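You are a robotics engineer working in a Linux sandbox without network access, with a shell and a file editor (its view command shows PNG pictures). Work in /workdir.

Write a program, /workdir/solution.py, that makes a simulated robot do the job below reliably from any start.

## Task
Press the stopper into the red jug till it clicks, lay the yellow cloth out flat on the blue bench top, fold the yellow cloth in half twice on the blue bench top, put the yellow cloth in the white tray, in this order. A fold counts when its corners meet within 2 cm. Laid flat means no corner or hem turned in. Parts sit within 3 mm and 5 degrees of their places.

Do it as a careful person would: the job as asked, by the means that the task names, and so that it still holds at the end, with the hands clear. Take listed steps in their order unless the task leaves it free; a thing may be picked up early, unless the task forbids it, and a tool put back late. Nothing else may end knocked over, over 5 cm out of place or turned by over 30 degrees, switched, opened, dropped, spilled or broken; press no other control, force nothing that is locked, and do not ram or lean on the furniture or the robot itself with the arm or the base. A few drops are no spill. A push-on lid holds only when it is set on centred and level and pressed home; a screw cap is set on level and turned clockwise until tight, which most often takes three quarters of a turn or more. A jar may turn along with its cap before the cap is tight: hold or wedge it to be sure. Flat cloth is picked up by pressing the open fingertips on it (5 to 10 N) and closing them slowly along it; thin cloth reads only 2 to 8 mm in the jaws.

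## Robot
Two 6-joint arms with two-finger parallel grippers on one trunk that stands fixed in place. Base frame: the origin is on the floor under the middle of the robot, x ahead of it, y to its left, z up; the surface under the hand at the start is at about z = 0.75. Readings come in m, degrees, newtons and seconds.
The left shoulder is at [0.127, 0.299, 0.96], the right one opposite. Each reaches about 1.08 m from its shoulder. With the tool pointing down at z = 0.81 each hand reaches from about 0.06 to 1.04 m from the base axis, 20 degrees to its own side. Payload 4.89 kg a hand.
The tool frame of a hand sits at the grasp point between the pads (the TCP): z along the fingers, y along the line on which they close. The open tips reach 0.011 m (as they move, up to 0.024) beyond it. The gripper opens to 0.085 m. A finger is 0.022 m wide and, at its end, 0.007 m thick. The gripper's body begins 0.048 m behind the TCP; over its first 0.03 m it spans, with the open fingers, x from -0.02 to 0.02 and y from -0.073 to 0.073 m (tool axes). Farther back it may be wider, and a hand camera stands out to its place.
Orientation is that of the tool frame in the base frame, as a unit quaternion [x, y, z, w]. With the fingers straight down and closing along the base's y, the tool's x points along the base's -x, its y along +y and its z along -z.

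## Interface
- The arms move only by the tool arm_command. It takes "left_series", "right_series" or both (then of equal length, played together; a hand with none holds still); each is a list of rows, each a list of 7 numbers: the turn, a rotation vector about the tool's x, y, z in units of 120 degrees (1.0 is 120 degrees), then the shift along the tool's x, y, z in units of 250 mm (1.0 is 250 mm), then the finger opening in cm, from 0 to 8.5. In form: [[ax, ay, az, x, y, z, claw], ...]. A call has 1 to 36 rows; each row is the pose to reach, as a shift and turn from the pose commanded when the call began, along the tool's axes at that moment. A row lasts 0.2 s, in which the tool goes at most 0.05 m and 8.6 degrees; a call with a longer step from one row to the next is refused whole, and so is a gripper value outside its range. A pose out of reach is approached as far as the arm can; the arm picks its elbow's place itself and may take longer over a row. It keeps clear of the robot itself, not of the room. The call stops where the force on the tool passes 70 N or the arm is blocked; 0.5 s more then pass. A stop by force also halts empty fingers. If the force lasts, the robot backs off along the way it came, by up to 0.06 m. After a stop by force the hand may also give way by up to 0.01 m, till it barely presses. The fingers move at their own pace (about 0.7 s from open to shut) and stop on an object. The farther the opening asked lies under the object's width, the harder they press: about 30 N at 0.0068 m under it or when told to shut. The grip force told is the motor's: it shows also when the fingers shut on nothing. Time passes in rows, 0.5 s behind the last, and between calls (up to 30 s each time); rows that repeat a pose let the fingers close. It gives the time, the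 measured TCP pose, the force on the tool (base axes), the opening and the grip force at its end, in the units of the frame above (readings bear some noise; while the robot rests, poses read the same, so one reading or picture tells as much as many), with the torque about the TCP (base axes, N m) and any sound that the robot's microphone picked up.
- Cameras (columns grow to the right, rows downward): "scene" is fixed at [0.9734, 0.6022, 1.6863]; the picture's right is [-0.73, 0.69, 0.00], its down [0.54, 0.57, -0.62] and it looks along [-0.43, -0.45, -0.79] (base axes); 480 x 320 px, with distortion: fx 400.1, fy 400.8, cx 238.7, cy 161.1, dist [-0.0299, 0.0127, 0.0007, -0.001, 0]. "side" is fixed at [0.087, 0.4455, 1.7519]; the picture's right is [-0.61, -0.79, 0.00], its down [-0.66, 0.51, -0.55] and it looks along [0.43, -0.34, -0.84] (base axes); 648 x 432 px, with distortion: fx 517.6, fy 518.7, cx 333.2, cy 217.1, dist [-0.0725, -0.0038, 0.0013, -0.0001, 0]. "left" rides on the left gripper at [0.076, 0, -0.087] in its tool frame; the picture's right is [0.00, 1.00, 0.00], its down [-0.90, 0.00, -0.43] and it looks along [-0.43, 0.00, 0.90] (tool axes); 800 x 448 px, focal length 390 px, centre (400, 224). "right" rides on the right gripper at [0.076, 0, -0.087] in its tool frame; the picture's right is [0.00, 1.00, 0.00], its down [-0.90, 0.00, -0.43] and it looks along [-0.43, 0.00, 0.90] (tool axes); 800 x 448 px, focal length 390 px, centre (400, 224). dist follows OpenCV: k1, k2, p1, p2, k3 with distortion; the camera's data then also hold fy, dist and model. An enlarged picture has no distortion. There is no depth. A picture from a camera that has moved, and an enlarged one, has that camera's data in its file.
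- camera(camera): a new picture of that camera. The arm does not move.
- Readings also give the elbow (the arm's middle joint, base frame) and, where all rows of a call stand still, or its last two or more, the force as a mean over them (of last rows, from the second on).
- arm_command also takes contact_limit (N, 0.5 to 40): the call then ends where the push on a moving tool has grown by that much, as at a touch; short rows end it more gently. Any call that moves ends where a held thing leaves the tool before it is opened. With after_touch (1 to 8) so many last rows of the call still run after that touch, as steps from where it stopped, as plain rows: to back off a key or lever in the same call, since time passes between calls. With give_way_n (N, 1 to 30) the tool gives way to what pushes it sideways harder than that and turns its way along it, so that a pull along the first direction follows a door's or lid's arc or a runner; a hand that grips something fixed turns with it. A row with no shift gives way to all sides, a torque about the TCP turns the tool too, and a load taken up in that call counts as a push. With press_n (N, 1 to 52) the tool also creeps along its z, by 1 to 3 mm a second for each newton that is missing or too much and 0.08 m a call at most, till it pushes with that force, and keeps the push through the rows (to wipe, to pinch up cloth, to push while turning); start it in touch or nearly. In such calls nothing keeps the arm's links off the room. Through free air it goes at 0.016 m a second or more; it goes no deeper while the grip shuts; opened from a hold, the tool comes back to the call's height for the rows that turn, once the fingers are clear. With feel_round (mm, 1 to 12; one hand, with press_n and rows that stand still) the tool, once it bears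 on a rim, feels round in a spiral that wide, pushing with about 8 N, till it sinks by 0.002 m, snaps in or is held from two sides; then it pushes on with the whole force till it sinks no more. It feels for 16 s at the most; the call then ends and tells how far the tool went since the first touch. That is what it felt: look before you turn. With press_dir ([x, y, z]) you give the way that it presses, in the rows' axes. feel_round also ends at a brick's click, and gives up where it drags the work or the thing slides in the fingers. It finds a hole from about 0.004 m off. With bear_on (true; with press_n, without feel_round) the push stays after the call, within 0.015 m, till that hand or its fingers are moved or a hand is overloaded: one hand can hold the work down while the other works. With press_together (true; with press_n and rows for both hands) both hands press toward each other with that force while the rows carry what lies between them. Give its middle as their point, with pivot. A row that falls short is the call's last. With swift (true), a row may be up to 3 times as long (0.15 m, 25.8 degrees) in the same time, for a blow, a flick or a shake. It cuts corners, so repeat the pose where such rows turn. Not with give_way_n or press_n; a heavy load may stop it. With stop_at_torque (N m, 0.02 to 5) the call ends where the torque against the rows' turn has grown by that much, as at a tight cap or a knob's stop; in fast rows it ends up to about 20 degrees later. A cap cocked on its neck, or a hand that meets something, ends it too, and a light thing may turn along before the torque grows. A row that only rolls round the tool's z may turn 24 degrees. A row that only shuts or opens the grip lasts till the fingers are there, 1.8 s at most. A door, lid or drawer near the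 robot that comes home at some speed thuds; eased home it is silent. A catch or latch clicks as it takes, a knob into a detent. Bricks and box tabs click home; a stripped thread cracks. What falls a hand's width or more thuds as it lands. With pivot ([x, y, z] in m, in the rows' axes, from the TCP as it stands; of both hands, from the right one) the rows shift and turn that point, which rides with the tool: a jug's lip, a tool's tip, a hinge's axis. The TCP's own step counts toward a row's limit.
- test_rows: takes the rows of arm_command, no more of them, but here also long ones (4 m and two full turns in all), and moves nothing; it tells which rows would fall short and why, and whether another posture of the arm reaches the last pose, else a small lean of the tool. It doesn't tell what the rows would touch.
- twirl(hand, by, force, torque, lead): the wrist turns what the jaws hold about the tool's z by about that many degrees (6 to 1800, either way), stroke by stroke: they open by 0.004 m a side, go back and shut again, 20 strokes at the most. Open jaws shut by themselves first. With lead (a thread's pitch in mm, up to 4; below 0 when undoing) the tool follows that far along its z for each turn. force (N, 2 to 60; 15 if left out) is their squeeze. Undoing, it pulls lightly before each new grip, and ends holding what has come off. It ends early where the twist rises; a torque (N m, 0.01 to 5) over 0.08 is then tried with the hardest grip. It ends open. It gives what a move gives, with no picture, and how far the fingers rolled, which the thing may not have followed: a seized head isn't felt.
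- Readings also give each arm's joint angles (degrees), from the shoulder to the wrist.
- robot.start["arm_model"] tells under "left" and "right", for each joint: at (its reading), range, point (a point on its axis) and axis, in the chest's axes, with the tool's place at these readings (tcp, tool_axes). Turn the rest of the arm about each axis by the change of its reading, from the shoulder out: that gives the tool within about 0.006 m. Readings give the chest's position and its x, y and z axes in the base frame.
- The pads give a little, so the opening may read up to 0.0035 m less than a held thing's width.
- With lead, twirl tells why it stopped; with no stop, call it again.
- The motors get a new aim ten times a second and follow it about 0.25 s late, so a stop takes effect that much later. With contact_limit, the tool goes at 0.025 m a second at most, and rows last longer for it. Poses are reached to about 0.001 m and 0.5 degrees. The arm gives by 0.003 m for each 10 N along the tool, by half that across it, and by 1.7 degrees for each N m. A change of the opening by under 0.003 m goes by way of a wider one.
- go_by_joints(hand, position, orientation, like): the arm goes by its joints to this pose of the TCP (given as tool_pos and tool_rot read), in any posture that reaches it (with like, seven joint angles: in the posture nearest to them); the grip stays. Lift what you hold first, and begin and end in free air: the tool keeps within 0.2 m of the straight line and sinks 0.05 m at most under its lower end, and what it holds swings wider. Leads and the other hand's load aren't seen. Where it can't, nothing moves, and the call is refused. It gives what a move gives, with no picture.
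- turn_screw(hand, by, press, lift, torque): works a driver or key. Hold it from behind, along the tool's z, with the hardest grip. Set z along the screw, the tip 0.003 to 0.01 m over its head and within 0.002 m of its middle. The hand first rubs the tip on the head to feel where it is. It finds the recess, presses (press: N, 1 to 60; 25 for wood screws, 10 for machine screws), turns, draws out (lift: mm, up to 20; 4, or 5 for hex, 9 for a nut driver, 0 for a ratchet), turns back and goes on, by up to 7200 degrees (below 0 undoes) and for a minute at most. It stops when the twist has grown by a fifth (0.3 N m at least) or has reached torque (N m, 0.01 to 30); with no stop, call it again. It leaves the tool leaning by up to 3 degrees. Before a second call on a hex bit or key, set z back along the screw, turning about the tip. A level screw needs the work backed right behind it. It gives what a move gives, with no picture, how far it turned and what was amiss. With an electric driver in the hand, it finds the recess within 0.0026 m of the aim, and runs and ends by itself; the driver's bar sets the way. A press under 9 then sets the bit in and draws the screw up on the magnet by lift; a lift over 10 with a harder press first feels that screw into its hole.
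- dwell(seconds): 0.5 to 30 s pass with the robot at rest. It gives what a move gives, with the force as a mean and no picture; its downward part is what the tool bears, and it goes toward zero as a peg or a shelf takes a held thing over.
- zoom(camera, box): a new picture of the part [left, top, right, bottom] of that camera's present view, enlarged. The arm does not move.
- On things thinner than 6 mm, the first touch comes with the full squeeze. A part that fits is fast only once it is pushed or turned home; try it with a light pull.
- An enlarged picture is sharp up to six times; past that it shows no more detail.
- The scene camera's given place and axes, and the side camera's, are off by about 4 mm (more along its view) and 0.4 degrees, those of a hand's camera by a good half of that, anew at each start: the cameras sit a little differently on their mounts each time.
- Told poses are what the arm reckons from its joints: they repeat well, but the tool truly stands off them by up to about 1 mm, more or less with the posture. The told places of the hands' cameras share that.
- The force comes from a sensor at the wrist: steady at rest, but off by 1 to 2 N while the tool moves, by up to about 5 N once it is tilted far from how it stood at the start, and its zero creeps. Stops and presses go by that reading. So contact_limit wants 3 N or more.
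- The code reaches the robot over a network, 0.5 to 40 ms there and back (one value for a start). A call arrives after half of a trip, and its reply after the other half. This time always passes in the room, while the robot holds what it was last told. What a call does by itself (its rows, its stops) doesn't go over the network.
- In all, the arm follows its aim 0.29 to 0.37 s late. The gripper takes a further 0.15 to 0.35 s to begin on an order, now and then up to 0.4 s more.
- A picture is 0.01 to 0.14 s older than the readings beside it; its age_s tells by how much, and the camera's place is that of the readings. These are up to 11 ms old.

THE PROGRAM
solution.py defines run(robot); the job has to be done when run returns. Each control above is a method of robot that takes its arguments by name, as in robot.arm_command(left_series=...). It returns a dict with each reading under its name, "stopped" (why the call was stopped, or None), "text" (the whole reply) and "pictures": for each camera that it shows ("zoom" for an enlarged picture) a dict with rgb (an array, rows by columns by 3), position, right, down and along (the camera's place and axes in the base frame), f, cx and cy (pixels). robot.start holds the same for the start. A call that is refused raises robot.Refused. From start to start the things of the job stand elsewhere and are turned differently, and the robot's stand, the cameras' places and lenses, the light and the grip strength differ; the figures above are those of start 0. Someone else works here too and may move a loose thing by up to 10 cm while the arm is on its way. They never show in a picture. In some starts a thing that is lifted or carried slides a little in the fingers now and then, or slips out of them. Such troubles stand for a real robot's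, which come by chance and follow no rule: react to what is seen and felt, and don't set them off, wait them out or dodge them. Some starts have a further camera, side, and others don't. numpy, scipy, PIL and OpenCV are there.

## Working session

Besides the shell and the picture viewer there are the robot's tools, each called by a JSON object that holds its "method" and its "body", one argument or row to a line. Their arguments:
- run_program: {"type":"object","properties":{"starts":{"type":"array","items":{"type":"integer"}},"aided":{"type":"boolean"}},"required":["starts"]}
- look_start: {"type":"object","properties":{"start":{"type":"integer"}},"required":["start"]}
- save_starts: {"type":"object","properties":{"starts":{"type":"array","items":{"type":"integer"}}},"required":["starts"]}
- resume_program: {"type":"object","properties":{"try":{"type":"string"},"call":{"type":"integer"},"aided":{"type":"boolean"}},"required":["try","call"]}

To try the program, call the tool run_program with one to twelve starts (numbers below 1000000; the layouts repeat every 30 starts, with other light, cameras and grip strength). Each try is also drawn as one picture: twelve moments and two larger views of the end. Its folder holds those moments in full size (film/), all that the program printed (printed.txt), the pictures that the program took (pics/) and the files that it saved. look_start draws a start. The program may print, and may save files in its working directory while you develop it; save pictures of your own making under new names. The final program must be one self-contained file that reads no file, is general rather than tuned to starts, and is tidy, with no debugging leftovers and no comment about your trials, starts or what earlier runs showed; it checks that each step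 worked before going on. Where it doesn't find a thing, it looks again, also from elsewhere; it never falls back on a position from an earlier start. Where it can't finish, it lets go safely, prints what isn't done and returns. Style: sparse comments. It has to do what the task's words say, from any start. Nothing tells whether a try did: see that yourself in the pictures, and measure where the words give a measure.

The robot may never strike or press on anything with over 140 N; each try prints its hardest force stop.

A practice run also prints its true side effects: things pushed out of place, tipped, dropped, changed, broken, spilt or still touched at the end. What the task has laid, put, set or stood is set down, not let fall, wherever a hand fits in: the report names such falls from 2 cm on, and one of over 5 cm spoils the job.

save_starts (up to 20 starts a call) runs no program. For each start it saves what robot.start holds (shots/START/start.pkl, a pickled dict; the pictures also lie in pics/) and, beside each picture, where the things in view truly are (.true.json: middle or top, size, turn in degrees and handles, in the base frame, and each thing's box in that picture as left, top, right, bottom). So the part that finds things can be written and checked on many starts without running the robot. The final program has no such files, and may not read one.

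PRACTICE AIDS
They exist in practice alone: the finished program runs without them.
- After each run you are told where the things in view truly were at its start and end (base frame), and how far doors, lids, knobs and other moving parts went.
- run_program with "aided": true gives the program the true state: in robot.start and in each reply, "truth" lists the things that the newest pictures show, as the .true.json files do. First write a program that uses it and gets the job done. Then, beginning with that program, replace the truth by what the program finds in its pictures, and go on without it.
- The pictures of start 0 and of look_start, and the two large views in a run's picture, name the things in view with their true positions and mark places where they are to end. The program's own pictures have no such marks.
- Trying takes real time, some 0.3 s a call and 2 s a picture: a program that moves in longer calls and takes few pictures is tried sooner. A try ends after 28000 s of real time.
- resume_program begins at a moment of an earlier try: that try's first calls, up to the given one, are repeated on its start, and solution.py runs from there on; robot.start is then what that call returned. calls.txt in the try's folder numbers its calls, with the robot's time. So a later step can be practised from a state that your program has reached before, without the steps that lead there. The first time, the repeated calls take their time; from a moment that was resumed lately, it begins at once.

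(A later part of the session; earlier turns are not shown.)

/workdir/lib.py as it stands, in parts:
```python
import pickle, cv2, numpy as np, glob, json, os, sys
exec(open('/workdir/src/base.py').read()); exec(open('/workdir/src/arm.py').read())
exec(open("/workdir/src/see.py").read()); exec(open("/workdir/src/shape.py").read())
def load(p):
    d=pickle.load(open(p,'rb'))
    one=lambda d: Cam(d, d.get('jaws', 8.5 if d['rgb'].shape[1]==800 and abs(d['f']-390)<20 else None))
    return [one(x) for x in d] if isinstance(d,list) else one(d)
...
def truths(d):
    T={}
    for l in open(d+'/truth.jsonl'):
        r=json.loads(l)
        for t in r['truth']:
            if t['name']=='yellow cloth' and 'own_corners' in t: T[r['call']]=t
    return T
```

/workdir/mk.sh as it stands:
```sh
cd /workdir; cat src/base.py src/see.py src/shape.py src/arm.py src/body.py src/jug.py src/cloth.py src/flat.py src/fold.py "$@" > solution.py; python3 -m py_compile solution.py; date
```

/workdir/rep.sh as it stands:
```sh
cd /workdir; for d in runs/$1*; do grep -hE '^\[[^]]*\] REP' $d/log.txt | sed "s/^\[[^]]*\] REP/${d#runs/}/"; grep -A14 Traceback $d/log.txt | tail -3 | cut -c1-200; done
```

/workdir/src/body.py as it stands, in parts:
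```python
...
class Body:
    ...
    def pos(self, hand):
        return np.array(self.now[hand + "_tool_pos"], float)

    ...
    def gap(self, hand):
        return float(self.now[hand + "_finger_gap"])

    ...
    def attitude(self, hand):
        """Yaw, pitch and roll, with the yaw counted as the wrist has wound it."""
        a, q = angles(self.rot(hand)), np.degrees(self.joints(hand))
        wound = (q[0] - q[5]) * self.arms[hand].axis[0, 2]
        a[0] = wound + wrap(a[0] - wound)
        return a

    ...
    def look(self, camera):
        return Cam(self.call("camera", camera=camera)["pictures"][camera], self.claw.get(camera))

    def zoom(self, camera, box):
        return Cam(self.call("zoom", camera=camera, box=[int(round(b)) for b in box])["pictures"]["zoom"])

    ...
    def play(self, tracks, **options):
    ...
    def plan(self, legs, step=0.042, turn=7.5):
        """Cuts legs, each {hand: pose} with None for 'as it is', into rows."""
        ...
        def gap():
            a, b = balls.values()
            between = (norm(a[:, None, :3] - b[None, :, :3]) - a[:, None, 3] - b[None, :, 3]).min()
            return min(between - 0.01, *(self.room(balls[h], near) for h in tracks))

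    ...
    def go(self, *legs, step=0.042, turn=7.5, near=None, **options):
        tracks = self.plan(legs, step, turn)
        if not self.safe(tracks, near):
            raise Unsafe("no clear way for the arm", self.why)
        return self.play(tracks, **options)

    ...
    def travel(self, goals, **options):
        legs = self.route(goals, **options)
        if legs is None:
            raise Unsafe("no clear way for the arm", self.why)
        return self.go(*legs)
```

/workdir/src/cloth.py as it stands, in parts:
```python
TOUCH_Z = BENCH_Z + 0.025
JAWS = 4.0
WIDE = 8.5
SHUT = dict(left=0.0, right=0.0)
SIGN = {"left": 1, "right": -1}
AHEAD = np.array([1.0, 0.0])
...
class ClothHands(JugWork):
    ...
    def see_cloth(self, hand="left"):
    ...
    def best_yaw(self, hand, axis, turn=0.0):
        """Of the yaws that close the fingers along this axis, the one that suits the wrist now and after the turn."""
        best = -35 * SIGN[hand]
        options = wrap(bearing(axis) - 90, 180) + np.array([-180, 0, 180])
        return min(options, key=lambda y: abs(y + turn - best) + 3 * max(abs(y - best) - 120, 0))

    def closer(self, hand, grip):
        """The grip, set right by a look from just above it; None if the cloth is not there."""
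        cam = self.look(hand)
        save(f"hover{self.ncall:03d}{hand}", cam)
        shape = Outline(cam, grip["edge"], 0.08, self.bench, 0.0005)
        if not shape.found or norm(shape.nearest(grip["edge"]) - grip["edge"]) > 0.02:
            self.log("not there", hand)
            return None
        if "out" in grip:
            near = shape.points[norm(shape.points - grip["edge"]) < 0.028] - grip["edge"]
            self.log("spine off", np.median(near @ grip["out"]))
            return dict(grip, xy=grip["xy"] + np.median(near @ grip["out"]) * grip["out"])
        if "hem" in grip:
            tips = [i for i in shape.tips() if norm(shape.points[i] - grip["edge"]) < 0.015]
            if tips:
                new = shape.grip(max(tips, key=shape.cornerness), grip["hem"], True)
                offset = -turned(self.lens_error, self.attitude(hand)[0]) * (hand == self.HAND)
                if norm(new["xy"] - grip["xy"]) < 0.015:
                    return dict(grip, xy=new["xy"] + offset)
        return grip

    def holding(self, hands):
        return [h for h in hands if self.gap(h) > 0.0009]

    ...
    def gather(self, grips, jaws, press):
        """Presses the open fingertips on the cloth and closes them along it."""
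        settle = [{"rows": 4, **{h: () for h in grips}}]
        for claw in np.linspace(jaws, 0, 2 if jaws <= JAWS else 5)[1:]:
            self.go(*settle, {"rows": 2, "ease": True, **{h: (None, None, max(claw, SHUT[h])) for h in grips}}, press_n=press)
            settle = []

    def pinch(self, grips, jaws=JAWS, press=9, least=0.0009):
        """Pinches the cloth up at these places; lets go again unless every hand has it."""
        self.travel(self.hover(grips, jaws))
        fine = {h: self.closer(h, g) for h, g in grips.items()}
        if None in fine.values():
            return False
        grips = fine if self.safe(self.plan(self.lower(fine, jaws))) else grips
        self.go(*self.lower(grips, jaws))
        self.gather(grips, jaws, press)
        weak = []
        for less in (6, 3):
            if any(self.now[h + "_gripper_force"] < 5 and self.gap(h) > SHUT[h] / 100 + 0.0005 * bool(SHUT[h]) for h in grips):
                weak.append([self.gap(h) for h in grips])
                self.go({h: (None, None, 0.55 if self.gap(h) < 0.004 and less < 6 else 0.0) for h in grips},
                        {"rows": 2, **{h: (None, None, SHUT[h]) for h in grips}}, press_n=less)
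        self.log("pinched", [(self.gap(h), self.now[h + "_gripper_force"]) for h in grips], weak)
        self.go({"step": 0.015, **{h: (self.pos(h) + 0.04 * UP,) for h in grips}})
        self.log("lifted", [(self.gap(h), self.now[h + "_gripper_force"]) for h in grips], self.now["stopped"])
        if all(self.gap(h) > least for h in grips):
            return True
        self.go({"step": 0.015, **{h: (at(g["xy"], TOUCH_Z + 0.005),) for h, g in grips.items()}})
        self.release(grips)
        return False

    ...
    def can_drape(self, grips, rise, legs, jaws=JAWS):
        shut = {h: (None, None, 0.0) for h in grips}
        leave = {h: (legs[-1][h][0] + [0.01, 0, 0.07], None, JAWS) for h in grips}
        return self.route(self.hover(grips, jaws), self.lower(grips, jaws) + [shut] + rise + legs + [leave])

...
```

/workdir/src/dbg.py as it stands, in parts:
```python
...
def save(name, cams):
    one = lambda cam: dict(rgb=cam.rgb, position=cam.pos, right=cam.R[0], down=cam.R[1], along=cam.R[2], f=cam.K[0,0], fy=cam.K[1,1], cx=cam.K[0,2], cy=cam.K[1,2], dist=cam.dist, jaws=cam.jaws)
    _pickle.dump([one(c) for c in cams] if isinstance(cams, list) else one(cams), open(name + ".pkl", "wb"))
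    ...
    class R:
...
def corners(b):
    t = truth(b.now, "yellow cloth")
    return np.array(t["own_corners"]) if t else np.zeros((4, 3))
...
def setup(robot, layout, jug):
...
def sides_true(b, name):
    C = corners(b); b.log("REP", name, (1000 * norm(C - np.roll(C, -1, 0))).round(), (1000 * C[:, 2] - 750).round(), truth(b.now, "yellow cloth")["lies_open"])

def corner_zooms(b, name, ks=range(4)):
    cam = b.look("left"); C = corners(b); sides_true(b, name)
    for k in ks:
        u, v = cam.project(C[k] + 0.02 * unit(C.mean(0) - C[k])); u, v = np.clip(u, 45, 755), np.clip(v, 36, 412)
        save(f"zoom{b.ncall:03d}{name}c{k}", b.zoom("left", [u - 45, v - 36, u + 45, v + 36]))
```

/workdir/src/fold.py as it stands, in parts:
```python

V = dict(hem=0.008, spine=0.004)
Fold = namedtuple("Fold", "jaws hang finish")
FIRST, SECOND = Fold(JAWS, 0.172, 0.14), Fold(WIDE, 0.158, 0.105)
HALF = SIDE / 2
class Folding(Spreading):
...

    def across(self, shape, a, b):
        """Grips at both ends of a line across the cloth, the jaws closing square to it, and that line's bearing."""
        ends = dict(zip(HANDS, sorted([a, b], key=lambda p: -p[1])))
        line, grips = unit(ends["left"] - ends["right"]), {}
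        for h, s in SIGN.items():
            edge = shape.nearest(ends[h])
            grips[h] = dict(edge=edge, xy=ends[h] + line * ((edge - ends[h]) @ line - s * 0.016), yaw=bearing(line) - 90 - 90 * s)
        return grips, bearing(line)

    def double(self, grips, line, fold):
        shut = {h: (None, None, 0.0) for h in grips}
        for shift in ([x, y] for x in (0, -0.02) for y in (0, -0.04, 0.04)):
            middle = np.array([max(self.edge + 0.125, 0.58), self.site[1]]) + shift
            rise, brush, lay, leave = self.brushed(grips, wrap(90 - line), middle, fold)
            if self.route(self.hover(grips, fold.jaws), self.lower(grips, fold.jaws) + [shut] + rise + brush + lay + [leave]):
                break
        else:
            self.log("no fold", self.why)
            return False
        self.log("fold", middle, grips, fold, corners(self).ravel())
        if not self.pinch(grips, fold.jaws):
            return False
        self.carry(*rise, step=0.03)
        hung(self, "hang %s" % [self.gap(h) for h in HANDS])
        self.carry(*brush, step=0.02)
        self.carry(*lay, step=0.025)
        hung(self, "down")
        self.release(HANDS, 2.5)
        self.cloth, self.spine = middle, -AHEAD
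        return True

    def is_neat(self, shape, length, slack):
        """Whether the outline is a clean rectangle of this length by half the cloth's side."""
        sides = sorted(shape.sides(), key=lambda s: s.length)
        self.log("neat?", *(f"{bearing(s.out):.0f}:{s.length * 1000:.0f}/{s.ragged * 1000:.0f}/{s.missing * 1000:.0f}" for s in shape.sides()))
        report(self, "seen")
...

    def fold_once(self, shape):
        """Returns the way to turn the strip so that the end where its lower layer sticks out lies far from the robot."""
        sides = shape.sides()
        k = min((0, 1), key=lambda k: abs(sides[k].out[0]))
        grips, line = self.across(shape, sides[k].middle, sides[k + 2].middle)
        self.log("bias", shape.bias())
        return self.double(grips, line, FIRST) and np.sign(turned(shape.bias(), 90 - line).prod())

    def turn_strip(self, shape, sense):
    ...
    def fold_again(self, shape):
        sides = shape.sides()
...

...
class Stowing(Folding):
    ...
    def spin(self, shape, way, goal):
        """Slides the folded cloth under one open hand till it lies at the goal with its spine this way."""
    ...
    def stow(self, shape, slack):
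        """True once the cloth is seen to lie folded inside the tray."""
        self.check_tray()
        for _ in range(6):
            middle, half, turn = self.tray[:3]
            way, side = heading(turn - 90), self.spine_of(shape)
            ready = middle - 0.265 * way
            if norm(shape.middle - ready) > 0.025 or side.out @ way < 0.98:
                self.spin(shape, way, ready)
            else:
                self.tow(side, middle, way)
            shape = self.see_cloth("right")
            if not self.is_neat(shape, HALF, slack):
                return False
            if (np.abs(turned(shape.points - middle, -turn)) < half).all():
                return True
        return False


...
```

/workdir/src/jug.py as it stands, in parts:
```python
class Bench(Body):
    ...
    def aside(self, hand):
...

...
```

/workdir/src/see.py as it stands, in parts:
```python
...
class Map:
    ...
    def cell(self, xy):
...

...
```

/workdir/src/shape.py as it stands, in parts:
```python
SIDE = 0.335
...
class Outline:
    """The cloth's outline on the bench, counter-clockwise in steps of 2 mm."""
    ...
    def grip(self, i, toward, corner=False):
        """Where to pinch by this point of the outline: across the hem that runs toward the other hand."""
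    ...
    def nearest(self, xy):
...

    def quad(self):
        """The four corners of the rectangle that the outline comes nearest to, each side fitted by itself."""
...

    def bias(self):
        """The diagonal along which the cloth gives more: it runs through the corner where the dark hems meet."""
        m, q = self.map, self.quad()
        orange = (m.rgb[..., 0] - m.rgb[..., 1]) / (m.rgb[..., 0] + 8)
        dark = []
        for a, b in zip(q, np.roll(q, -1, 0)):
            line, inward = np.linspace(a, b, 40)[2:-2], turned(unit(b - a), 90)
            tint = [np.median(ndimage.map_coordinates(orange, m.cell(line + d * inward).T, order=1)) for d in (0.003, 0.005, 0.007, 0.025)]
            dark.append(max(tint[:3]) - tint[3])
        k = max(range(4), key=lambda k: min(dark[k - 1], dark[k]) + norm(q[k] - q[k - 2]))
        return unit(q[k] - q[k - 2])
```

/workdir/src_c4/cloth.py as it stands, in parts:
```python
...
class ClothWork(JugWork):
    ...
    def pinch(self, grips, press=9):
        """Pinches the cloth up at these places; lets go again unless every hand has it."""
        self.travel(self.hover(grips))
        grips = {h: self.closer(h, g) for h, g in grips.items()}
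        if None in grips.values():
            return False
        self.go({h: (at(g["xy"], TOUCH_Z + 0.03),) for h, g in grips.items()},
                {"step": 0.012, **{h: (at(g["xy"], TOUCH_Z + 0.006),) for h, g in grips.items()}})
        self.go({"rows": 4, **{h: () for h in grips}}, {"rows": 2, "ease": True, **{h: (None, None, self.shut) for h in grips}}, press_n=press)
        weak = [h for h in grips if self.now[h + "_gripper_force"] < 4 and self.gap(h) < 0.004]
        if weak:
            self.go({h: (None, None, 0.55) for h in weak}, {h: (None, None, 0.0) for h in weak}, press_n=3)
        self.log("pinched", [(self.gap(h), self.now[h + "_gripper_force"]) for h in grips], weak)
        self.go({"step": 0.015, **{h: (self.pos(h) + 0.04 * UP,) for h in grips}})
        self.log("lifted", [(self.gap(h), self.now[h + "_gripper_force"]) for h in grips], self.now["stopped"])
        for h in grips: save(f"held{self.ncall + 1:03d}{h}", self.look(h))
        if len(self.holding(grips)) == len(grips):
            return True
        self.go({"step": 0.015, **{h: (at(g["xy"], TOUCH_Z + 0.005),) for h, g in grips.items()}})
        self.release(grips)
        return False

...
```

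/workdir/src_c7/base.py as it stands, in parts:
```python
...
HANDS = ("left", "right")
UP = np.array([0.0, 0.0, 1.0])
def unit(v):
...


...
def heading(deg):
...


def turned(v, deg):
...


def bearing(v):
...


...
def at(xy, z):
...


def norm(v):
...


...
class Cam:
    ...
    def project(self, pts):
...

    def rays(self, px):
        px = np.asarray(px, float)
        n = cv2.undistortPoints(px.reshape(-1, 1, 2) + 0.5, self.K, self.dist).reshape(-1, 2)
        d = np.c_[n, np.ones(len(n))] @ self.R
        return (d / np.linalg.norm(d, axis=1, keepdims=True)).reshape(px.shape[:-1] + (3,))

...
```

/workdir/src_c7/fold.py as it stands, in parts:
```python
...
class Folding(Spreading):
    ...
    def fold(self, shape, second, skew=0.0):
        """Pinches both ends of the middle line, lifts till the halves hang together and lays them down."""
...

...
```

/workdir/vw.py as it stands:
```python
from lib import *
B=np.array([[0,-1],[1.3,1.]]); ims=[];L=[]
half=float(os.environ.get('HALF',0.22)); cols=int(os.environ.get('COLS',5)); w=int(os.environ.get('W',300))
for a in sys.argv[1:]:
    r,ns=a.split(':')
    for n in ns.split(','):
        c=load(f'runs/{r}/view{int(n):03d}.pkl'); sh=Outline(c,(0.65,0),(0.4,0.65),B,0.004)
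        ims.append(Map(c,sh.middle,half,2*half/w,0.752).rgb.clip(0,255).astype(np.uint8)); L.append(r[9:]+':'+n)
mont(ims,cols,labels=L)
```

```bash
cd /workdir && cp -r src src_c8 && python3 - <<'E'
import re
def sub(f,a,b,n=1):
    s=open(f).read(); assert s.count(a)>=1,(f,a); open(f,'w').write(s.replace(a,b) if n==0 else s.replace(a,b,n))
# base: finger calibration
sub('src/base.py','''    def rays(self, px):''','''    def centre_on_fingers(self):
        """Takes out the camera's sideways error: the open fingers must stand symmetrically in its picture."""
        band = cv2.blur(self.rgb[300:400], (3, 3)).astype(np.float32)
        grey = np.clip((33 - np.ptp(band, axis=-1)) / 25, 0, 1)
        misfit = cv2.matchTemplate(grey[:, 60:-60], np.ascontiguousarray(grey[:, ::-1][:, 100:-100]), cv2.TM_SQDIFF)[0]
        self.pos -= self.R[0] * np.clip((misfit.argmin() - 40) / 2, -12, 12) * 0.115 / self.K[0, 0]
        return self

    def rays(self, px):''')
s=open('src/shape.py').read()
s=s[:s.index('    def bias(self):')]+'''    def tint(self, a, b):
        """How orange the cloth is along this line."""
        m = self.map
        r, g = (ndimage.map_coordinates(m.rgb[..., k], m.cell(np.linspace(a, b, 30)).T, order=1) for k in (0, 1))
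        return np.median((r - g) / (r + 8))

    def hem_tints(self):
        """Of two opposite hems, one has a line of the check pattern along it."""
        q, tints = self.quad(), []
        for a, b in zip(q, np.roll(q, -1, 0)):
            step = turned(unit(b - a), 90) * 0.001
            tints.append(max(self.tint(a + d * step, b + d * step) for d in (3, 5, 7, 10)) - self.tint(a + 25 * step, b + 25 * step))
        return tints

    def bias(self):
        """The diagonal along which the cloth gives more: it runs through the corner where the lined hems meet."""
        q, tints = self.quad(), self.hem_tints()
        k = max(range(4), key=lambda k: min(tints[k - 1], tints[k]) + norm(q[k] - q[k - 2]))
        return unit(q[k] - q[k - 2])

    def stripe(self, xy, axis, inward):
        """How far along the axis from this point a line of the pattern runs; None if there is none near."""
        run = np.arange(-0.022, 0.0221, 0.0005)
        tint = np.array([self.tint(xy + d * axis, xy + d * axis + 0.03 * inward) for d in run])
        tint -= np.median(tint)
        weight = np.maximum(tint - 0.4 * tint.max(), 0)
        return weight @ run / weight.sum() if tint.max() > 0.05 else None
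'''
open('src/shape.py','w').write(s)
sub('src/cloth.py','''        shape = Outline(cam, grip["edge"], 0.08, self.bench, 0.0005)''','''        shape = Outline(cam.centre_on_fingers(), grip["edge"], 0.08, self.bench, 0.0005)''')
sub('src/cloth.py','''            return dict(grip, xy=grip["xy"] + np.median(near @ grip["out"]) * grip["out"])
''','''            xy = grip["xy"] + np.median(near @ grip["out"]) * grip["out"]
            if "beside" in grip:
                axis = heading(grip["yaw"] + 90)
                off = shape.stripe(xy, axis, -grip["out"])
                self.log("stripe", hand, off, grip["beside"] @ axis)
                if off is not None:
                    xy = xy + axis * off + grip["beside"]
            return dict(grip, xy=xy)
''')
sub('src/cloth.py','''                offset = -turned(self.lens_error, self.attitude(hand)[0]) * (hand == self.HAND)
''','')
sub('src/cloth.py','xy=new["xy"] + offset)','xy=new["xy"])')
sub('src/cloth.py','SHUT = dict(left=0.0, right=0.0)\n','')
sub('src/cloth.py','max(claw, SHUT[h])','claw')
sub('src/cloth.py',' and self.gap(h) > SHUT[h] / 100 + 0.0005 * bool(SHUT[h]) for',' for')
sub('src/cloth.py','(None, None, SHUT[h])','(None, None, 0.0)')
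sub('src/cloth.py','def pinch(self, grips, jaws=JAWS, press=9, least=0.0009):','def pinch(self, grips, jaws=JAWS, press=9):')
sub('src/cloth.py','if all(self.gap(h) > least for h in grips):','if len(self.holding(grips)) == len(grips):')
s=open('src/fold.py').read()
a=s.index('    def across('); b=s.index('    def double(')
s=s[:a]+'''    def across(self, shape, k, shift):
        """Grips at both ends of the middle line between sides k and k + 2, each shifted away from the robot; the line's bearing."""
        sides, tints = shape.sides(), shape.hem_tints()
        ends = dict(zip(HANDS, sorted([sides[k].middle, sides[k + 2].middle], key=lambda p: -p[1])))
        line, grips = unit(ends["left"] - ends["right"]), {}
        ahead = turned(line, -90)
        # The pattern's middle line lies beside the true middle, on the side of the plain hem.
        lined = np.sign(sides[max(k - 1, k + 1, key=lambda i: tints[i])].out @ ahead)
        for h, s in SIGN.items():
            edge = ends[h] + line * ((shape.nearest(ends[h]) - ends[h]) @ line)
            grips[h] = dict(edge=edge, out=s * line, xy=edge - s * 0.016 * line + shift[h] * ahead,
                            yaw=bearing(line) - 90 - 90 * s, beside=(shift[h] + 0.003 * lined) * ahead)
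        return grips, bearing(line)

'''+s[b:]
s=s.replace('''        grips, line = self.across(shape, sides[k].middle, sides[k + 2].middle)
        self.log("bias"''','''        grips, line = self.across(shape, k, dict.fromkeys(HANDS, V["f1"]))
        self.log("bias"''')
s=s.replace('''        grips, line = self.across(shape, sides[k].middle, sides[k + 2].middle)
        for h, g in grips.items():
            g["xy"] += heading(line - 90) * (V["spine"] if self.spine[1] * SIGN[h] > 0 else V["hem"])
''','''        grips, line = self.across(shape, k, {h: V["spine"] if self.spine[1] * s > 0 else V["hem"] for h, s in SIGN.items()})
''')
s=s.replace('V = dict(hem=0.008, spine=0.004)','V = dict(hem=0.008, spine=0.003, f1=0.0)')
s=s.replace('"jaws hang finish")','"jaws hang finish lean")').replace('Fold(JAWS, 0.172, 0.14), Fold(WIDE, 0.158, 0.105)','Fold(JAWS, 0.172, 0.14, 35), Fold(WIDE, 0.158, 0.105, 35)')
s=s.replace('lean=17','lean=fold.lean / 2').replace('lean=35','lean=fold.lean')
s=s.replace('''            ready = middle - 0.265 * way
            if norm(shape.middle - ready) > 0.025 or side.out @ way < 0.98:
                self.spin(shape, way, ready)''','''            ahead, aside = turned(side.middle - middle, 90 - turn) + [0.198, 0]
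            if abs(ahead) > 0.012 or abs(aside) > 0.02 or side.out @ way < 0.98:
                self.spin(shape, way, middle - (0.198 + (side.middle - shape.quad().mean(0)) @ side.out) * way)''')
open('src/fold.py','w').write(s)
E
cat > src/e8.py <<'E'

exec(open("/workdir/exp.py").read())
@guarded
def run(robot):
    b = setup(robot, 9, (0.396, 0.518))
    b.cloth = np.array([0.6, 0.035])
    b.log("REP", V, FIRST, SECOND)
    shape = b.see_cloth()
    sense = b.fold_once(shape)
    shape = b.see_cloth(); b.is_neat(shape, SIDE, 0.02)
    if V.get("only"): return
    b.turn_strip(shape, sense)
    shape = b.see_cloth(); b.is_neat(shape, SIDE, 0.02)
    b.fold_again(shape)
    shape = b.see_cloth(); b.is_neat(shape, HALF, 0.02)
    corner_zooms(b, "pack", [0])
    if V.get("stow"): b.log("REP stowed", b.stow(shape, 0.02))
E
echo 'V.update(f1=0.008, only=1); FIRST = FIRST._replace(jaws=6.2, hang=0.165)' > exp.py
sh mk.sh src/dbg.py src/e8.py; python3 - <<'E'
from lib import *
for f in sorted(glob.glob('runs/061*/hover1[01]*.pkl'))[:8]:
    c=load(f); p=c.pos.copy(); c.centre_on_fingers(); print(f[9:], ((c.pos-p)@c.R[0]*390/.115).round(1))
E
```

```text
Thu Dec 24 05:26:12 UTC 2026
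start39/hover110left.pkl -5.5
start41/hover111left.pkl 2.0
start41/hover112right.pkl -0.5
start43/hover111left.pkl 2.0
start43/hover112right.pkl -2.0
```

{"method": "resume_program", "body": {
  "try": "028_start9",
  "call": 145,
  "aided": true
}}

```text
start 9: the program ran to its end; ended at 320 s after 20 calls; force stops 0; side effects: none; picture: runs/064_start9/film.png
truly, at the start (base frame, m): small red jug middle [0.456, 0.155, 0.842], turned -58.0 degrees; small black stopper middle [0.515, 0.283, 0.77], turned 6.0 degrees; yellow cloth middle [0.713, 0.253, 0.769], its own corners [[0.621, 0.269, 0.775], [0.671, 0.15, 0.77], [0.719, 0.153, 0.751], [0.721, 0.376, 0.751]], 27% lying open; blue bench top top [0.675, -0.02, 0.75], turned -90.0 degrees; tray top [0.545, -0.34, 0.754], turned -90.0 degrees; white tray middle [0.545, -0.34, 0.766], turned -90.0 degrees
truly, at the end (base frame, m): small red jug middle [0.39, 0.528, 0.842], turned -58.0 degrees; small black stopper middle [0.396, 0.518, 0.931], turned 4.0 degrees; yellow cloth middle [0.547, 0.037, 0.752], its own corners [[0.622, -0.131, 0.752], [0.625, -0.125, 0.751], [0.627, 0.204, 0.751], [0.618, 0.2, 0.754]], 50% lying open; blue bench top top [0.675, -0.02, 0.75], turned -90.0 degrees; tray top [0.545, -0.34, 0.754], turned -90.0 degrees; white tray middle [0.545, -0.34, 0.766], turned -90.0 degrees
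```

```bash
cd /workdir; sh rep.sh 064; grep -E '^\[.*(stripe|spine off|pinched|neat)' runs/064*/log.txt | cut -c1-150
```

```text
064_start9 {'hem': 0.008, 'spine': 0.003, 'f1': 0.008, 'only': 1} Fold(jaws=6.2, hang=0.165, finish=0.14, lean=35) Fold(jaws=8.5, hang=0.158, finish=0.105, lean=35)
064_start9 hang [0.0125, 0.012] (+23,-166,z-158) (+25,-154,z-165) (+10,+168,z-175) (+14,+163,z-155) w295 [ 0.1  0.1 -1. ]
064_start9 down (+150,-168,z-39) (+153,-161,z-39) (+157,+168,z-39) (+145,+166,z-34) w295 [-0.5 -0.3 -0.7]
064_start9 seen spread 335 (-1,+168,z2) (+2,+162,z1) (+4,-167,z1) (-5,-163,z4)
[292.7 8s c4] spine off -0.0010145783021760731
[292.7 8s c4] stripe left -0.010442565831924504 0.011
[292.7 9s c5] spine off -0.00026662589955655467
[292.7 9s c5] stripe right 0.008615733132184814 -0.011
[302.9 36s c10] pinched [(0.0125, 31.6), (0.0132, 21.8)] []
[319.6 87s c20] neat? -91:166/3/1 -1:341/5/7 91:173/2/8 -180:335/3/2
```

```bash
cd /workdir && grep -E '^\[[^]]*\] (REP|STOPP|PARK|DONE|fold |REDO)' runs/061_start43/log.txt | cut -c1-50; nproc; cat runs/028_start9/calls.txt | sed -n '143,147p' | cut -c1-100
```

```text
[40.1 34s c24] STOPPERED
[54.1 46s c33] PARKED
[175.3 256s c87] fold [0.58  0.042] {'left': {'edg
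[193.8 289s c95] REP hang [0.002, 0.0024] (-5,+170
[199.1 305s c98] REP down (+161,+174,z-38) (+164,+
[206.1 315s c102] REP seen spread 341 (-1,-172,z1)
[224.8 347s c109] REP seen spread 341 (-1,-172,z1)
[224.8 347s c109] fold [0.58  0.042] {'left': {'ed
[248.9 417s c120] REP hang [0.0031, 0.0037] (-2,-8
[253.9 438s c123] REP down (+145,-89,z-38) (+126,-
[260.6 449s c127] REP seen spread 27 (+7,+7,z1) (-
[283.7 481s c140] REP seen spread 27 (+8,+7,z1) (-
[288.1 484s c143] REDO
[596.9 1020s c274] fold [0.58  0.042] {'left': {'e
[614.3 1044s c282] REP hang [0.0024, 0.0024] (+19,
[619.6 1059s c285] REP down (+151,+166,z-17) (+163
[626.6 1067s c289] REP seen spread 333 (-5,-165,z2
[645.2 1093s c296] REP seen spread 329 (-5,-163,z2
[645.2 1093s c296] fold [0.58  0.042] {'left': {'e
[668.8 1265s c307] REP hang [0.0031, 0.0027] (-33,
[673.8 1303s c310] REP down (+137,+71,z-38) (+127,
[680.6 1325s c314] REP seen spread 34 (+0,+4,z1) (
[680.6 1325s c314] REDO
[697.4 1350s c323] DONE
2
143 283.0 s arm_command
144 287.1 s arm_command
145 287.1 s camera
146 291.1 s arm_command
147 291.1 s camera
```

```bash
cd /workdir && cat fl.py; python3 fl.py 061 | cut -c1-150 | head -230
```

```text
import re,sys,glob
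for d in sorted(glob.glob('runs/'+sys.argv[1]+'*')):
    o=[]
    for l in open(d+'/log.txt'):
        m=re.match(r'\[(\d+)\.\d \d+s c(\d+)\] (\S+) ?(.*)',l)
        if not m: continue
        t,c,k,r=m.groups()
        if k=='view': o.append('%.2f'%float(r.split()[0])+f'(c{c})')
        elif k in('trail','spread','smooth','swivel','comb','sweep'): o.append(k[:3].upper())
        elif k=='lifted':
            g=re.findall(r'\((\d\.\d+),',r)
            if min(map(float,g))<0.001: o.append('miss')
        elif k=='taut': o.append('w%.0f'%(1000*float(r)))
        elif k in('fold','REDO','UNSAFE','stopped','no','not','PARKED','STOWED','FAILED','DONE'): o.append(f'<{k}@{t}>')
    print(d[5:],' '.join(o))
061_start32 
061_start36 
061_start39 <PARKED@55> 0.27(c38) TRA 0.33(c49) SPR w253 0.39(c62) 0.39(c64) SPR w296 0.29(c81) 0.28(c83) SPR miss <no@180> 0.28(c96) SPR miss <no@203
061_start41 <PARKED@55> 0.24(c38) TRA 0.28(c50) SPR w304 0.87(c64) SMO 0.87(c71) COM 0.87(c82) SWI 0.86(c89) SWI 0.85(c98) COM 1.00(c109) <fold@230> 0
061_start42 <PARKED@51> 0.30(c38) TRA 0.35(c49) SPR w374 0.41(c62) 0.41(c64) SPR w293 0.74(c77) SMO 0.87(c84) COM 0.88(c93) SWE 0.88(c97) SWI 0.88(c10
061_start43 <PARKED@54> 0.25(c38) TRA 0.39(c49) SPR w268 0.69(c62) SMO 0.79(c69) SWI 0.77(c76) COM 0.98(c87) <fold@175> 0.50(c102) 0.51(c109) <fold@22
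```

```bash
cd /workdir && python3 fl.py 061 | tail -4; for r in 026 027 028 029 030 031 032; do python3 fl.py $r 2>/dev/null; done | cut -c1-420; ls runs | tr '\n' ' ' | cut -c1-2500
```

```text
061_start39 <PARKED@55> 0.27(c38) TRA 0.33(c49) SPR w253 0.39(c62) 0.39(c64) SPR w296 0.29(c81) 0.28(c83) SPR miss <no@180> 0.28(c96) SPR miss <no@203> 0.28(c107) TRA 0.39(c119) SPR w345 0.77(c132) 0.76(c134) SMO 0.80(c143) COM 0.94(c152) SWE 0.86(c156) SWI 0.94(c165) COM 0.95(c174) COM 0.95(c185) SWI 0.95(c192) COM 0.89(c201) SWI 0.91(c208) SWI 0.95(c215) <fold@468> 0.49(c232) 0.50(c239) <fold@520> 0.26(c257) 0.27(c270) <UNSAFE@582> <REDO@583> 0.27(c275) TRA 0.25(c287) SPR miss <no@640> 0.25(c300) SPR w246 0.38(c314) 0.38(c316) SPR w266 0.77(c329) SMO 0.93(c336) SWI 0.93(c343) SWI 0.93(c350) SWI 0.94(c357) SWI 0.93(c364) SWI 0.93(c373) COM 0.86(c382) SWE 0.94(c386) SWI 0.94(c393) COM 0.94(c402) SWI 0.95(c409) SWI 0.95(c416) SWI 0.94(c423) 0.94(c427) SPR w295 0.95(c440) SMO 0.97(c447) COM 0.97(c456) <fold@1031> 0.48(c473) 0.49(c480) <fold@1082> 0.26(c498) 0.27(c511) <UNSAFE@1140> <REDO@1141> <FAILED@1141> <DONE@1157>
061_start41 <PARKED@55> 0.24(c38) TRA 0.28(c50) SPR w304 0.87(c64) SMO 0.87(c71) COM 0.87(c82) SWI 0.86(c89) SWI 0.85(c98) COM 1.00(c109) <fold@230> 0.51(c124) 0.51(c131) <fold@279> 0.26(c149) 0.27(c162) <UNSAFE@341> <REDO@342> 0.27(c167) TRA 0.28(c179) SPR w228 0.25(c192) 0.25(c194) SPR miss <no@434> 0.24(c207) TRA 0.44(c221) SPR w290 0.72(c234) SMO 0.85(c241) SWI 0.84(c248) COM 0.84(c257) SWE 0.84(c261) COM 0.84(c270) SWI 0.85(c277) COM 0.86(c286) SWE 0.88(c290) SWI 0.87(c299) COM 1.00(c308) <fold@689> miss <REDO@712> <FAILED@712> <DONE@757>
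061_start42 <PARKED@51> 0.30(c38) TRA 0.35(c49) SPR w374 0.41(c62) 0.41(c64) SPR w293 0.74(c77) SMO 0.87(c84) COM 0.88(c93) SWE 0.88(c97) SWI 0.88(c104) COM 0.92(c113) SWI 0.94(c120) SWE 0.94(c124) SWI 0.94(c131) COM 0.93(c140) SWI 0.94(c147) SWI 0.95(c154) SWI 0.96(c161) <fold@360> 0.49(c176) 0.50(c183) <fold@407> 0.24(c201) 0.25(c214) <UNSAFE@464> <REDO@465> 0.25(c219) TRA 0.27(c233) SPR w268 0.50(c250) 0.49(c252) SPR w280 0.55(c267) 0.55(c269) SPR w233 0.88(c284) SMO 0.94(c291) SWI 0.93(c300) COM 0.94(c309) SWI 0.93(c316) COM 0.95(c325) <fold@699> miss <REDO@719> <FAILED@719> <DONE@735>
061_start43 <PARKED@54> 0.25(c38) TRA 0.39(c49) SPR w268 0.69(c62) SMO 0.79(c69) SWI 0.77(c76) COM 0.98(c87) <fold@175> 0.50(c102) 0.51(c109) <fold@224> 0.27(c127) 0.27(c140) <UNSAFE@286> <REDO@288> 0.27(c145) TRA 0.31(c157) SPR w310 0.33(c170) 0.33(c172) SPR w289 0.51(c187) 0.50(c189) SPR miss <no@424> 0.49(c202) SPR w295 0.35(c215) 0.35(c217) SPR w321 0.56(c230) 0.56(c232) SPR w279 0.96(c245) SMO 0.97(c252) COM 0.97(c263) SWI 0.97(c270) SWE 0.97(c274) <fold@596> 0.50(c289) 0.50(c296) <fold@645> 0.26(c314) <REDO@680> <FAILED@680> <DONE@697>
026_start11 0.49(c2)
027_start9 0.99(c4) SWI 0.98(c12) COM 1.00(c24) SWE 0.41(c32)
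028_start9 0.99(c4) SWI 0.98(c11) COM 0.99(c20) <fold@287> 0.51(c33) <fold@317> 0.26(c49)
029_start9 0.26(c2) 0.26(c20)
030_start9 0.26(c2)
031_start9 0.26(c2) 0.24(c20)
032_start9 0.99(c4) 1.00(c6) <fold@292> 0.52(c20) <fold@323> 0.27(c37) 0.25(c58)
003_start0 004_start0 005_start0 005_start1 005_start11 005_start9 006_start30 006_start31 006_start33 006_start34 006_start35 006_start37 006_start38 006_start40 006_start44 006_start52 006_start54 006_start57 007_start31 007_start60 007_start63 007_start68 007_start70 007_start76 008_start14 008_start20 008_start22 008_start29 009_start14 009_start20 009_start22 009_start29 010_start22 011_start0 011_start1 011_start11 011_start12 011_start2 011_start22 011_start4 011_start7 012_start0 012_start1 012_start11 012_start12 012_start2 012_start22 012_start4 012_start7 013_start10 013_start13 013_start15 013_start16 013_start17 013_start18 013_start19 013_start21 013_start3 013_start5 013_start6 013_start8 014_start10 014_start18 014_start23 014_start24 014_start25 014_start26 014_start27 014_start28 014_start3 014_start5 014_start6 014_start8 015_start18 015_start23 015_start24 015_start25 015_start26 015_start27 015_start28 015_start3 015_start5 015_start6 015_start8 015_start9 016_start26 017_start26 018_start0 018_start1 018_start10 018_start11 018_start2 018_start3 018_start4 018_start5 018_start6 018_start7 018_start8 018_start9 019_start9 020_start9 021_start9 022_start9 023_start9 024_start9 025_start9 026_start11 027_start9 028_start9 029_start9 030_start9 031_start9 032_start9 033_start9 034_start9 035_start9 036_start9 037_start9 038_start9 039_start9 040_start9 041_start9 042_start9 043_start9 044_start9 045_start9 046_start9 047_start9 048_start9 049_start9 050_start9 051_start9 052_start9 053_start9 054_start9 055_start9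 056_start9 057_start9 058_start9 059_start9 060_start9 061_start32 061_start36 061_start39 061_start41 061_start42 061_start43 062_start9 063_start9 064_start9 
```

```bash
cd /workdir && COLS=7 W=228 python3 vw.py 061_start39:132,143,152,156,165,174,185,192,201,208,215,329,336,373,382,393,402,440,447,456 061_start42:77,84,93,97,113,120,140,161,284,291,309,325 061_start41:64,71,82
```

```text
(no output)
```

View /workdir/v/a.jpg

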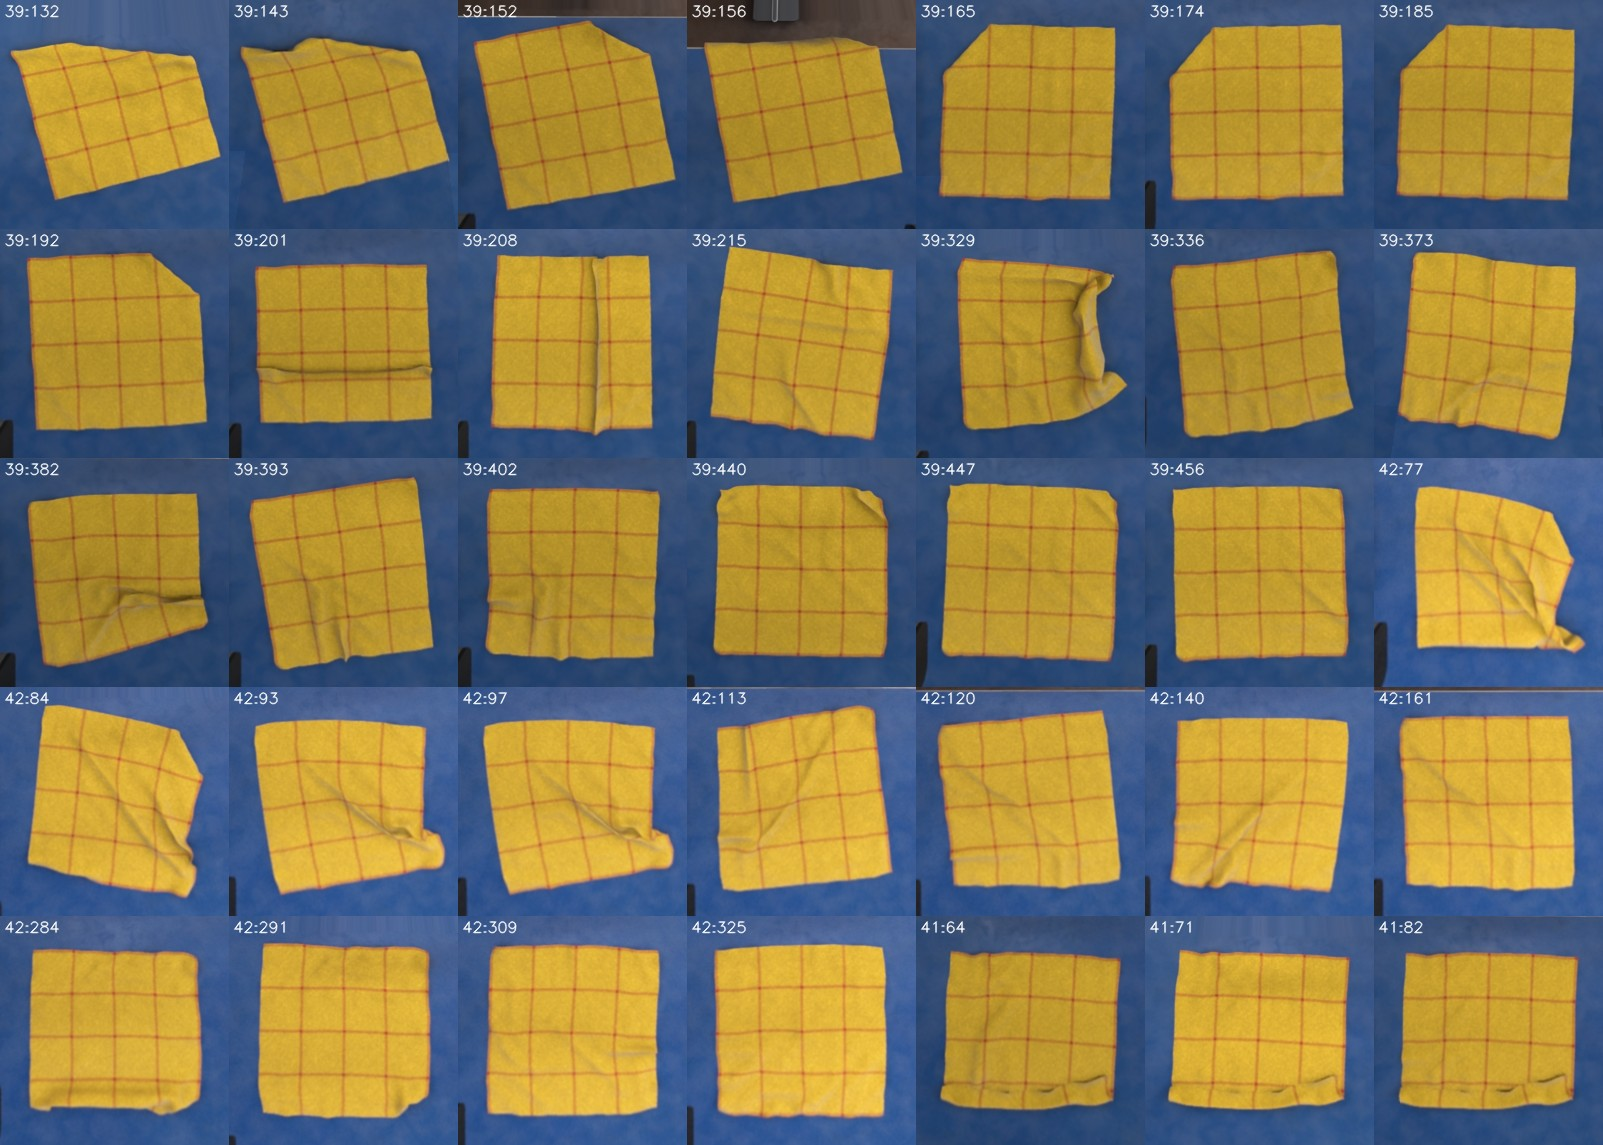

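```bash
cd /workdir && cat cn.py; python3 - <<'E'
from lib import *
for r,c in (('39',215),('39',456),('41',109),('41',308),('42',161),('42',325),('43',87),('43',274)):
    T=truths(f'runs/061_start{r}'); t=T[max(k for k in T if k<=c)]; C=np.array(t['own_corners'])
    print(r,c,(1000*norm(C-np.roll(C,-1,0))).round(),(1000*norm(C-np.roll(C,2,0))).round()[:2],(1000*C[:,2]-750).round(),t['lies_open'],t['top_z'])
E
python3 cn.py 061_start39:215,456 061_start41:109,308 061_start42:161,325 061_start43:87,274
```

```text
from lib import *
ims=[];L=[]
for a in sys.argv[1:]:
    r,ns=a.split(':'); T=truths('runs/'+r)
    for n in map(int,ns.split(',')):
        c=load(f'runs/{r}/view{n:03d}.pkl'); C=np.array(T[n]['own_corners'])
        print(r,n,{k:v for k,v in T[n].items() if 'open' in k},(1000*norm(C-np.roll(C,-1,0))).round(),(1000*C[:,2]-750).round())
        for k in range(4):
            m=Map(c,C[k],0.045,0.0005,0.752); im=np.ascontiguousarray(m.rgb.clip(0,255).astype(np.uint8)); cv2.circle(im,(90,90),2,(255,255,255),-1); ims.append(im); L.append(f"{r[9:]}:{n} c{k} z{1000*C[k,2]-750:.0f}")
mont(ims,8,labels=L)
39 215 [319. 333. 320. 332.] [468. 454.] [1. 1. 1. 1.] 0.96 0.766
39 456 [322. 324. 330. 325.] [465. 456.] [1. 1. 5. 1.] 0.98 0.759
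41 109 [326. 332. 331. 331.] [467. 467.] [1. 1. 6. 1.] 0.98 0.758
41 308 [326. 332. 320. 327.] [468. 456.] [ 5.  1.  7. 15.] 0.98 0.765
42 161 [319. 329. 322. 322.] [462. 452.] [1. 1. 1. 1.] 0.97 0.761
42 325 [313. 324. 326. 318.] [448. 458.] [1. 1. 1. 1.] 0.95 0.761
43 87 [333. 313. 331. 327.] [466. 457.] [-5.  1.  1.  1.] 0.98 0.764
43 274 [316. 332. 313. 311.] [450. 448.] [22.  1.  3.  1.] 0.97 0.772
061_start39 215 {'lies_open': 0.96} [319. 333. 320. 332.] [1. 1. 1. 1.]
061_start39 456 {'lies_open': 0.98} [322. 324. 330. 325.] [1. 1. 5. 1.]
061_start41 109 {'lies_open': 0.98} [326. 332. 331. 331.] [1. 1. 6. 1.]
061_start41 308 {'lies_open': 0.98} [326. 332. 320. 327.] [ 5.  1.  7. 15.]
061_start42 161 {'lies_open': 0.97} [319. 329. 322. 322.] [1. 1. 1. 1.]
061_start42 325 {'lies_open': 0.95} [313. 324. 326. 318.] [1. 1. 1. 1.]
061_start43 87 {'lies_open': 0.98} [333. 313. 331. 327.] [-5.  1.  1.  1.]
061_start43 274 {'lies_open': 0.97} [316. 332. 313. 311.] [22.  1.  3.  1.]
```

View /workdir/v/a.jpg

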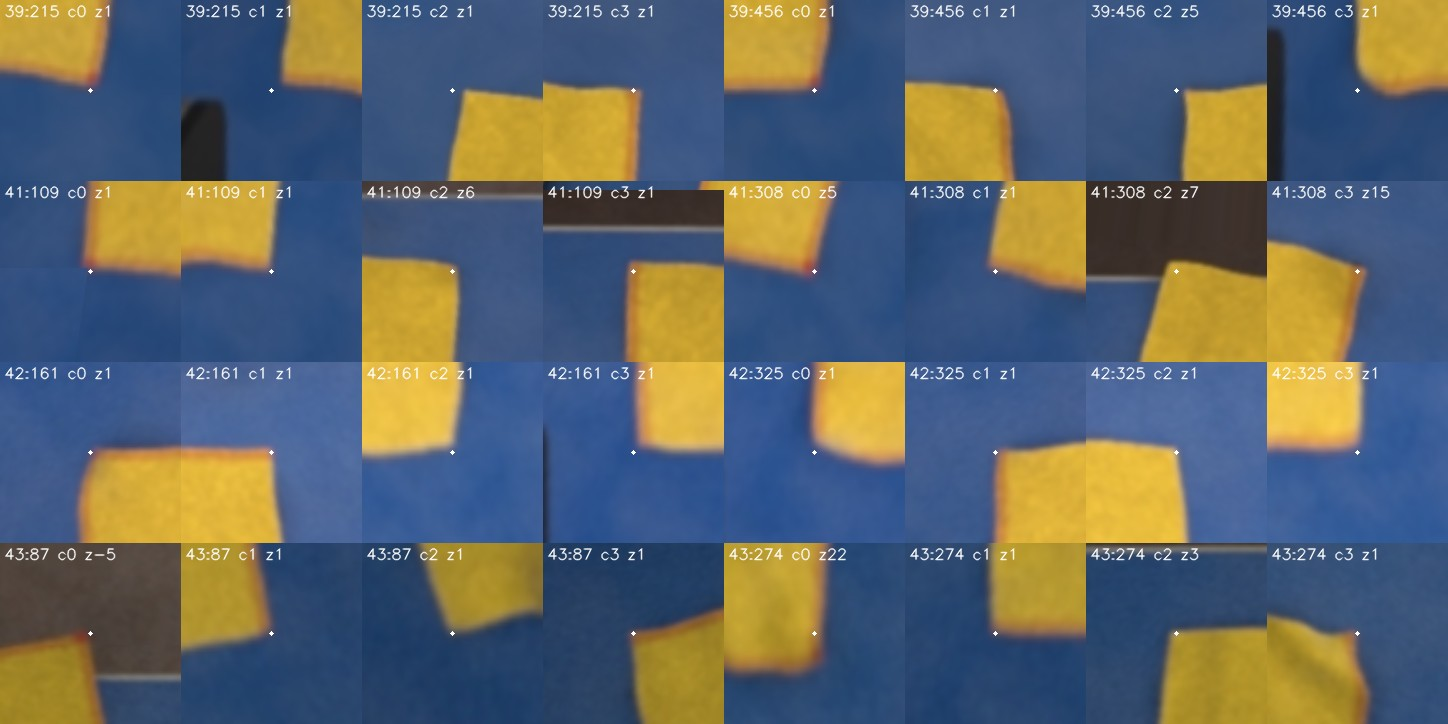

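```bash
cd /workdir && grep -n -m3 -E 'bench|PARKED' runs/061_start43/log.txt | cut -c1-250; grep -E '^ +c3[0-3] ' runs/061_start43/log.txt | cut -c1-140; sed -n '272,278p' runs/061_start43/calls.txt; grep -E '^ +c27[3-5] ' runs/061_start43/log.txt | cut -c1-120; python3 -c "
from lib import *
print(truths('runs/061_start43')[274]['own_corners'])"; cat zm.py
```

```text
4:[2.4 3s c3] bench [[ 0.43  -0.62 ]
46:[54.1 46s c33] PARKED
      c30 t50.7 {'contact_limit': 4} l:4 p[0.4955 0.5149 0.9256] a[ 6. -0. -0.] f[-0.3 -0.3 -1.7] g0.0571 31.1 ["stopped in row 4 (left hand
      c31 t52.8 {} l:4 p[0.4948 0.5152 1.0296] a[ 6. -0. -0.] f[-0.1 -0.1 -0.2] g0.0853 0.1 
      c32 t54.1 {} l:3 p[0.496  0.5146 1.0297] a[6. 0. 0.] f[ 0.  -0.2 -0.2] g0.0853 0.0 r:3 p[ 0.46   -0.4703  1.0604] a[ 0. -0. -0.] f[-0.
      c33 camera {'camera': 'left'}
272 593.4 s arm_command
273 596.9 s arm_command
274 597.0 s camera
275 601.0 s arm_command
276 601.0 s camera
277 601.1 s camera
278 602.7 s arm_command
      c273 t596.9 {} l:14 p[0.5107 0.0631 1.2002] a[-0. -0. -0.] f[-0.2  0.1 -0.4] g0.0853 0.0 r:14 p[ 0.4607 -0.4697  1
      c274 camera {'camera': 'left'}
      c275 t601.0 {} l:15 p[0.6502 0.191  0.8461] a[-94.   0.   0.] f[-0.1 -0.4  0.5] g0.0394 0.0 r:15 p[ 0.63   -0.106 
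[[0.801, 0.195, 0.772], [0.799, -0.12, 0.751], [0.467, -0.106, 0.753], [0.491, 0.206, 0.751]]
from lib import *
d='runs/'+sys.argv[1]; fs=sorted(glob.glob(d+'/zoom*.pkl')); mont([load(f).rgb for f in fs],int(sys.argv[2]),w=int(sys.argv[3]),labels=[os.path.basename(f)[4:-4] for f in fs])
```

```bash
cd /workdir && ls shots | tr '\n' ' ' | cut -c1-200; cat > src/e9.py <<'E'

def peek(b, name, ks):
    C = corners(b)
    for k in ks:
        out = unit((C[k] - C.mean(0))[:2])
        b.travel({"left": (at(C[k][:2] - 0.01 * out + [0.0, 0.02], 0.85), (-75, 0, 0), 8.5), "right": b.aside("right")})
        cam = b.look("left"); u, v = cam.project(C[k] - at(0.025 * out, 0))
        u, v = np.clip(u, 135, 665), np.clip(v, 105, 343)
        save(f"zoom{b.ncall:03d}{name}c{k}", b.zoom("left", [u - 130, v - 100, u + 130, v + 100]))
    sides_true(b, name)

def iron(b, k, press, jaws=0.0, start=0.07, end=0.015):
    C = corners(b); mid = C.mean(0)[:2]; out = unit(C[k][:2] - mid)
    a, s, e = mid - 0.0 * out, C[k][:2] - start * out, C[k][:2] + end * out
    yaw = b.best_yaw("left", out)
    b.travel({"right": (at(a, TOUCH_Z + 0.05), 90, 0.0), "left": (at(s, TOUCH_Z + 0.05), yaw, jaws)})
    b.go({"right": (at(a, TOUCH_Z + 0.003),), "left": (at(s, TOUCH_Z + 0.005),)}, step=0.012)
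    b.go({"rows": 4, "right": ()}, press_n=12, bear_on=True)
    b.go({"rows": 4, "left": ()}, press_n=press)
    b.play(b.plan([{"left": (at(e, b.pos("left")[2]),)}], 0.008), press_n=press)
    b.go({h: (b.pos(h) + 0.05 * UP,) for h in HANDS}, step=0.02)

exec(open("/workdir/exp.py").read())
@guarded
def run(robot):
    b = setup(robot, 13, (0.495, 0.515))
    experiment(b)
E
cat > exp.py <<'E'
def experiment(b):
    peek(b, "a", (0, 3))
    iron(b, 0, 4); iron(b, 3, 4)
    peek(b, "iron", (0, 3))
E
sh mk.sh src/dbg.py src/e9.py
```

```text
0 1 10 11 12 13 14 15 16 17 18 19 2 20 21 22 23 24 25 26 27 28 29 3 4 5 6 7 8 9 
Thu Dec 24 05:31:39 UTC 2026
```

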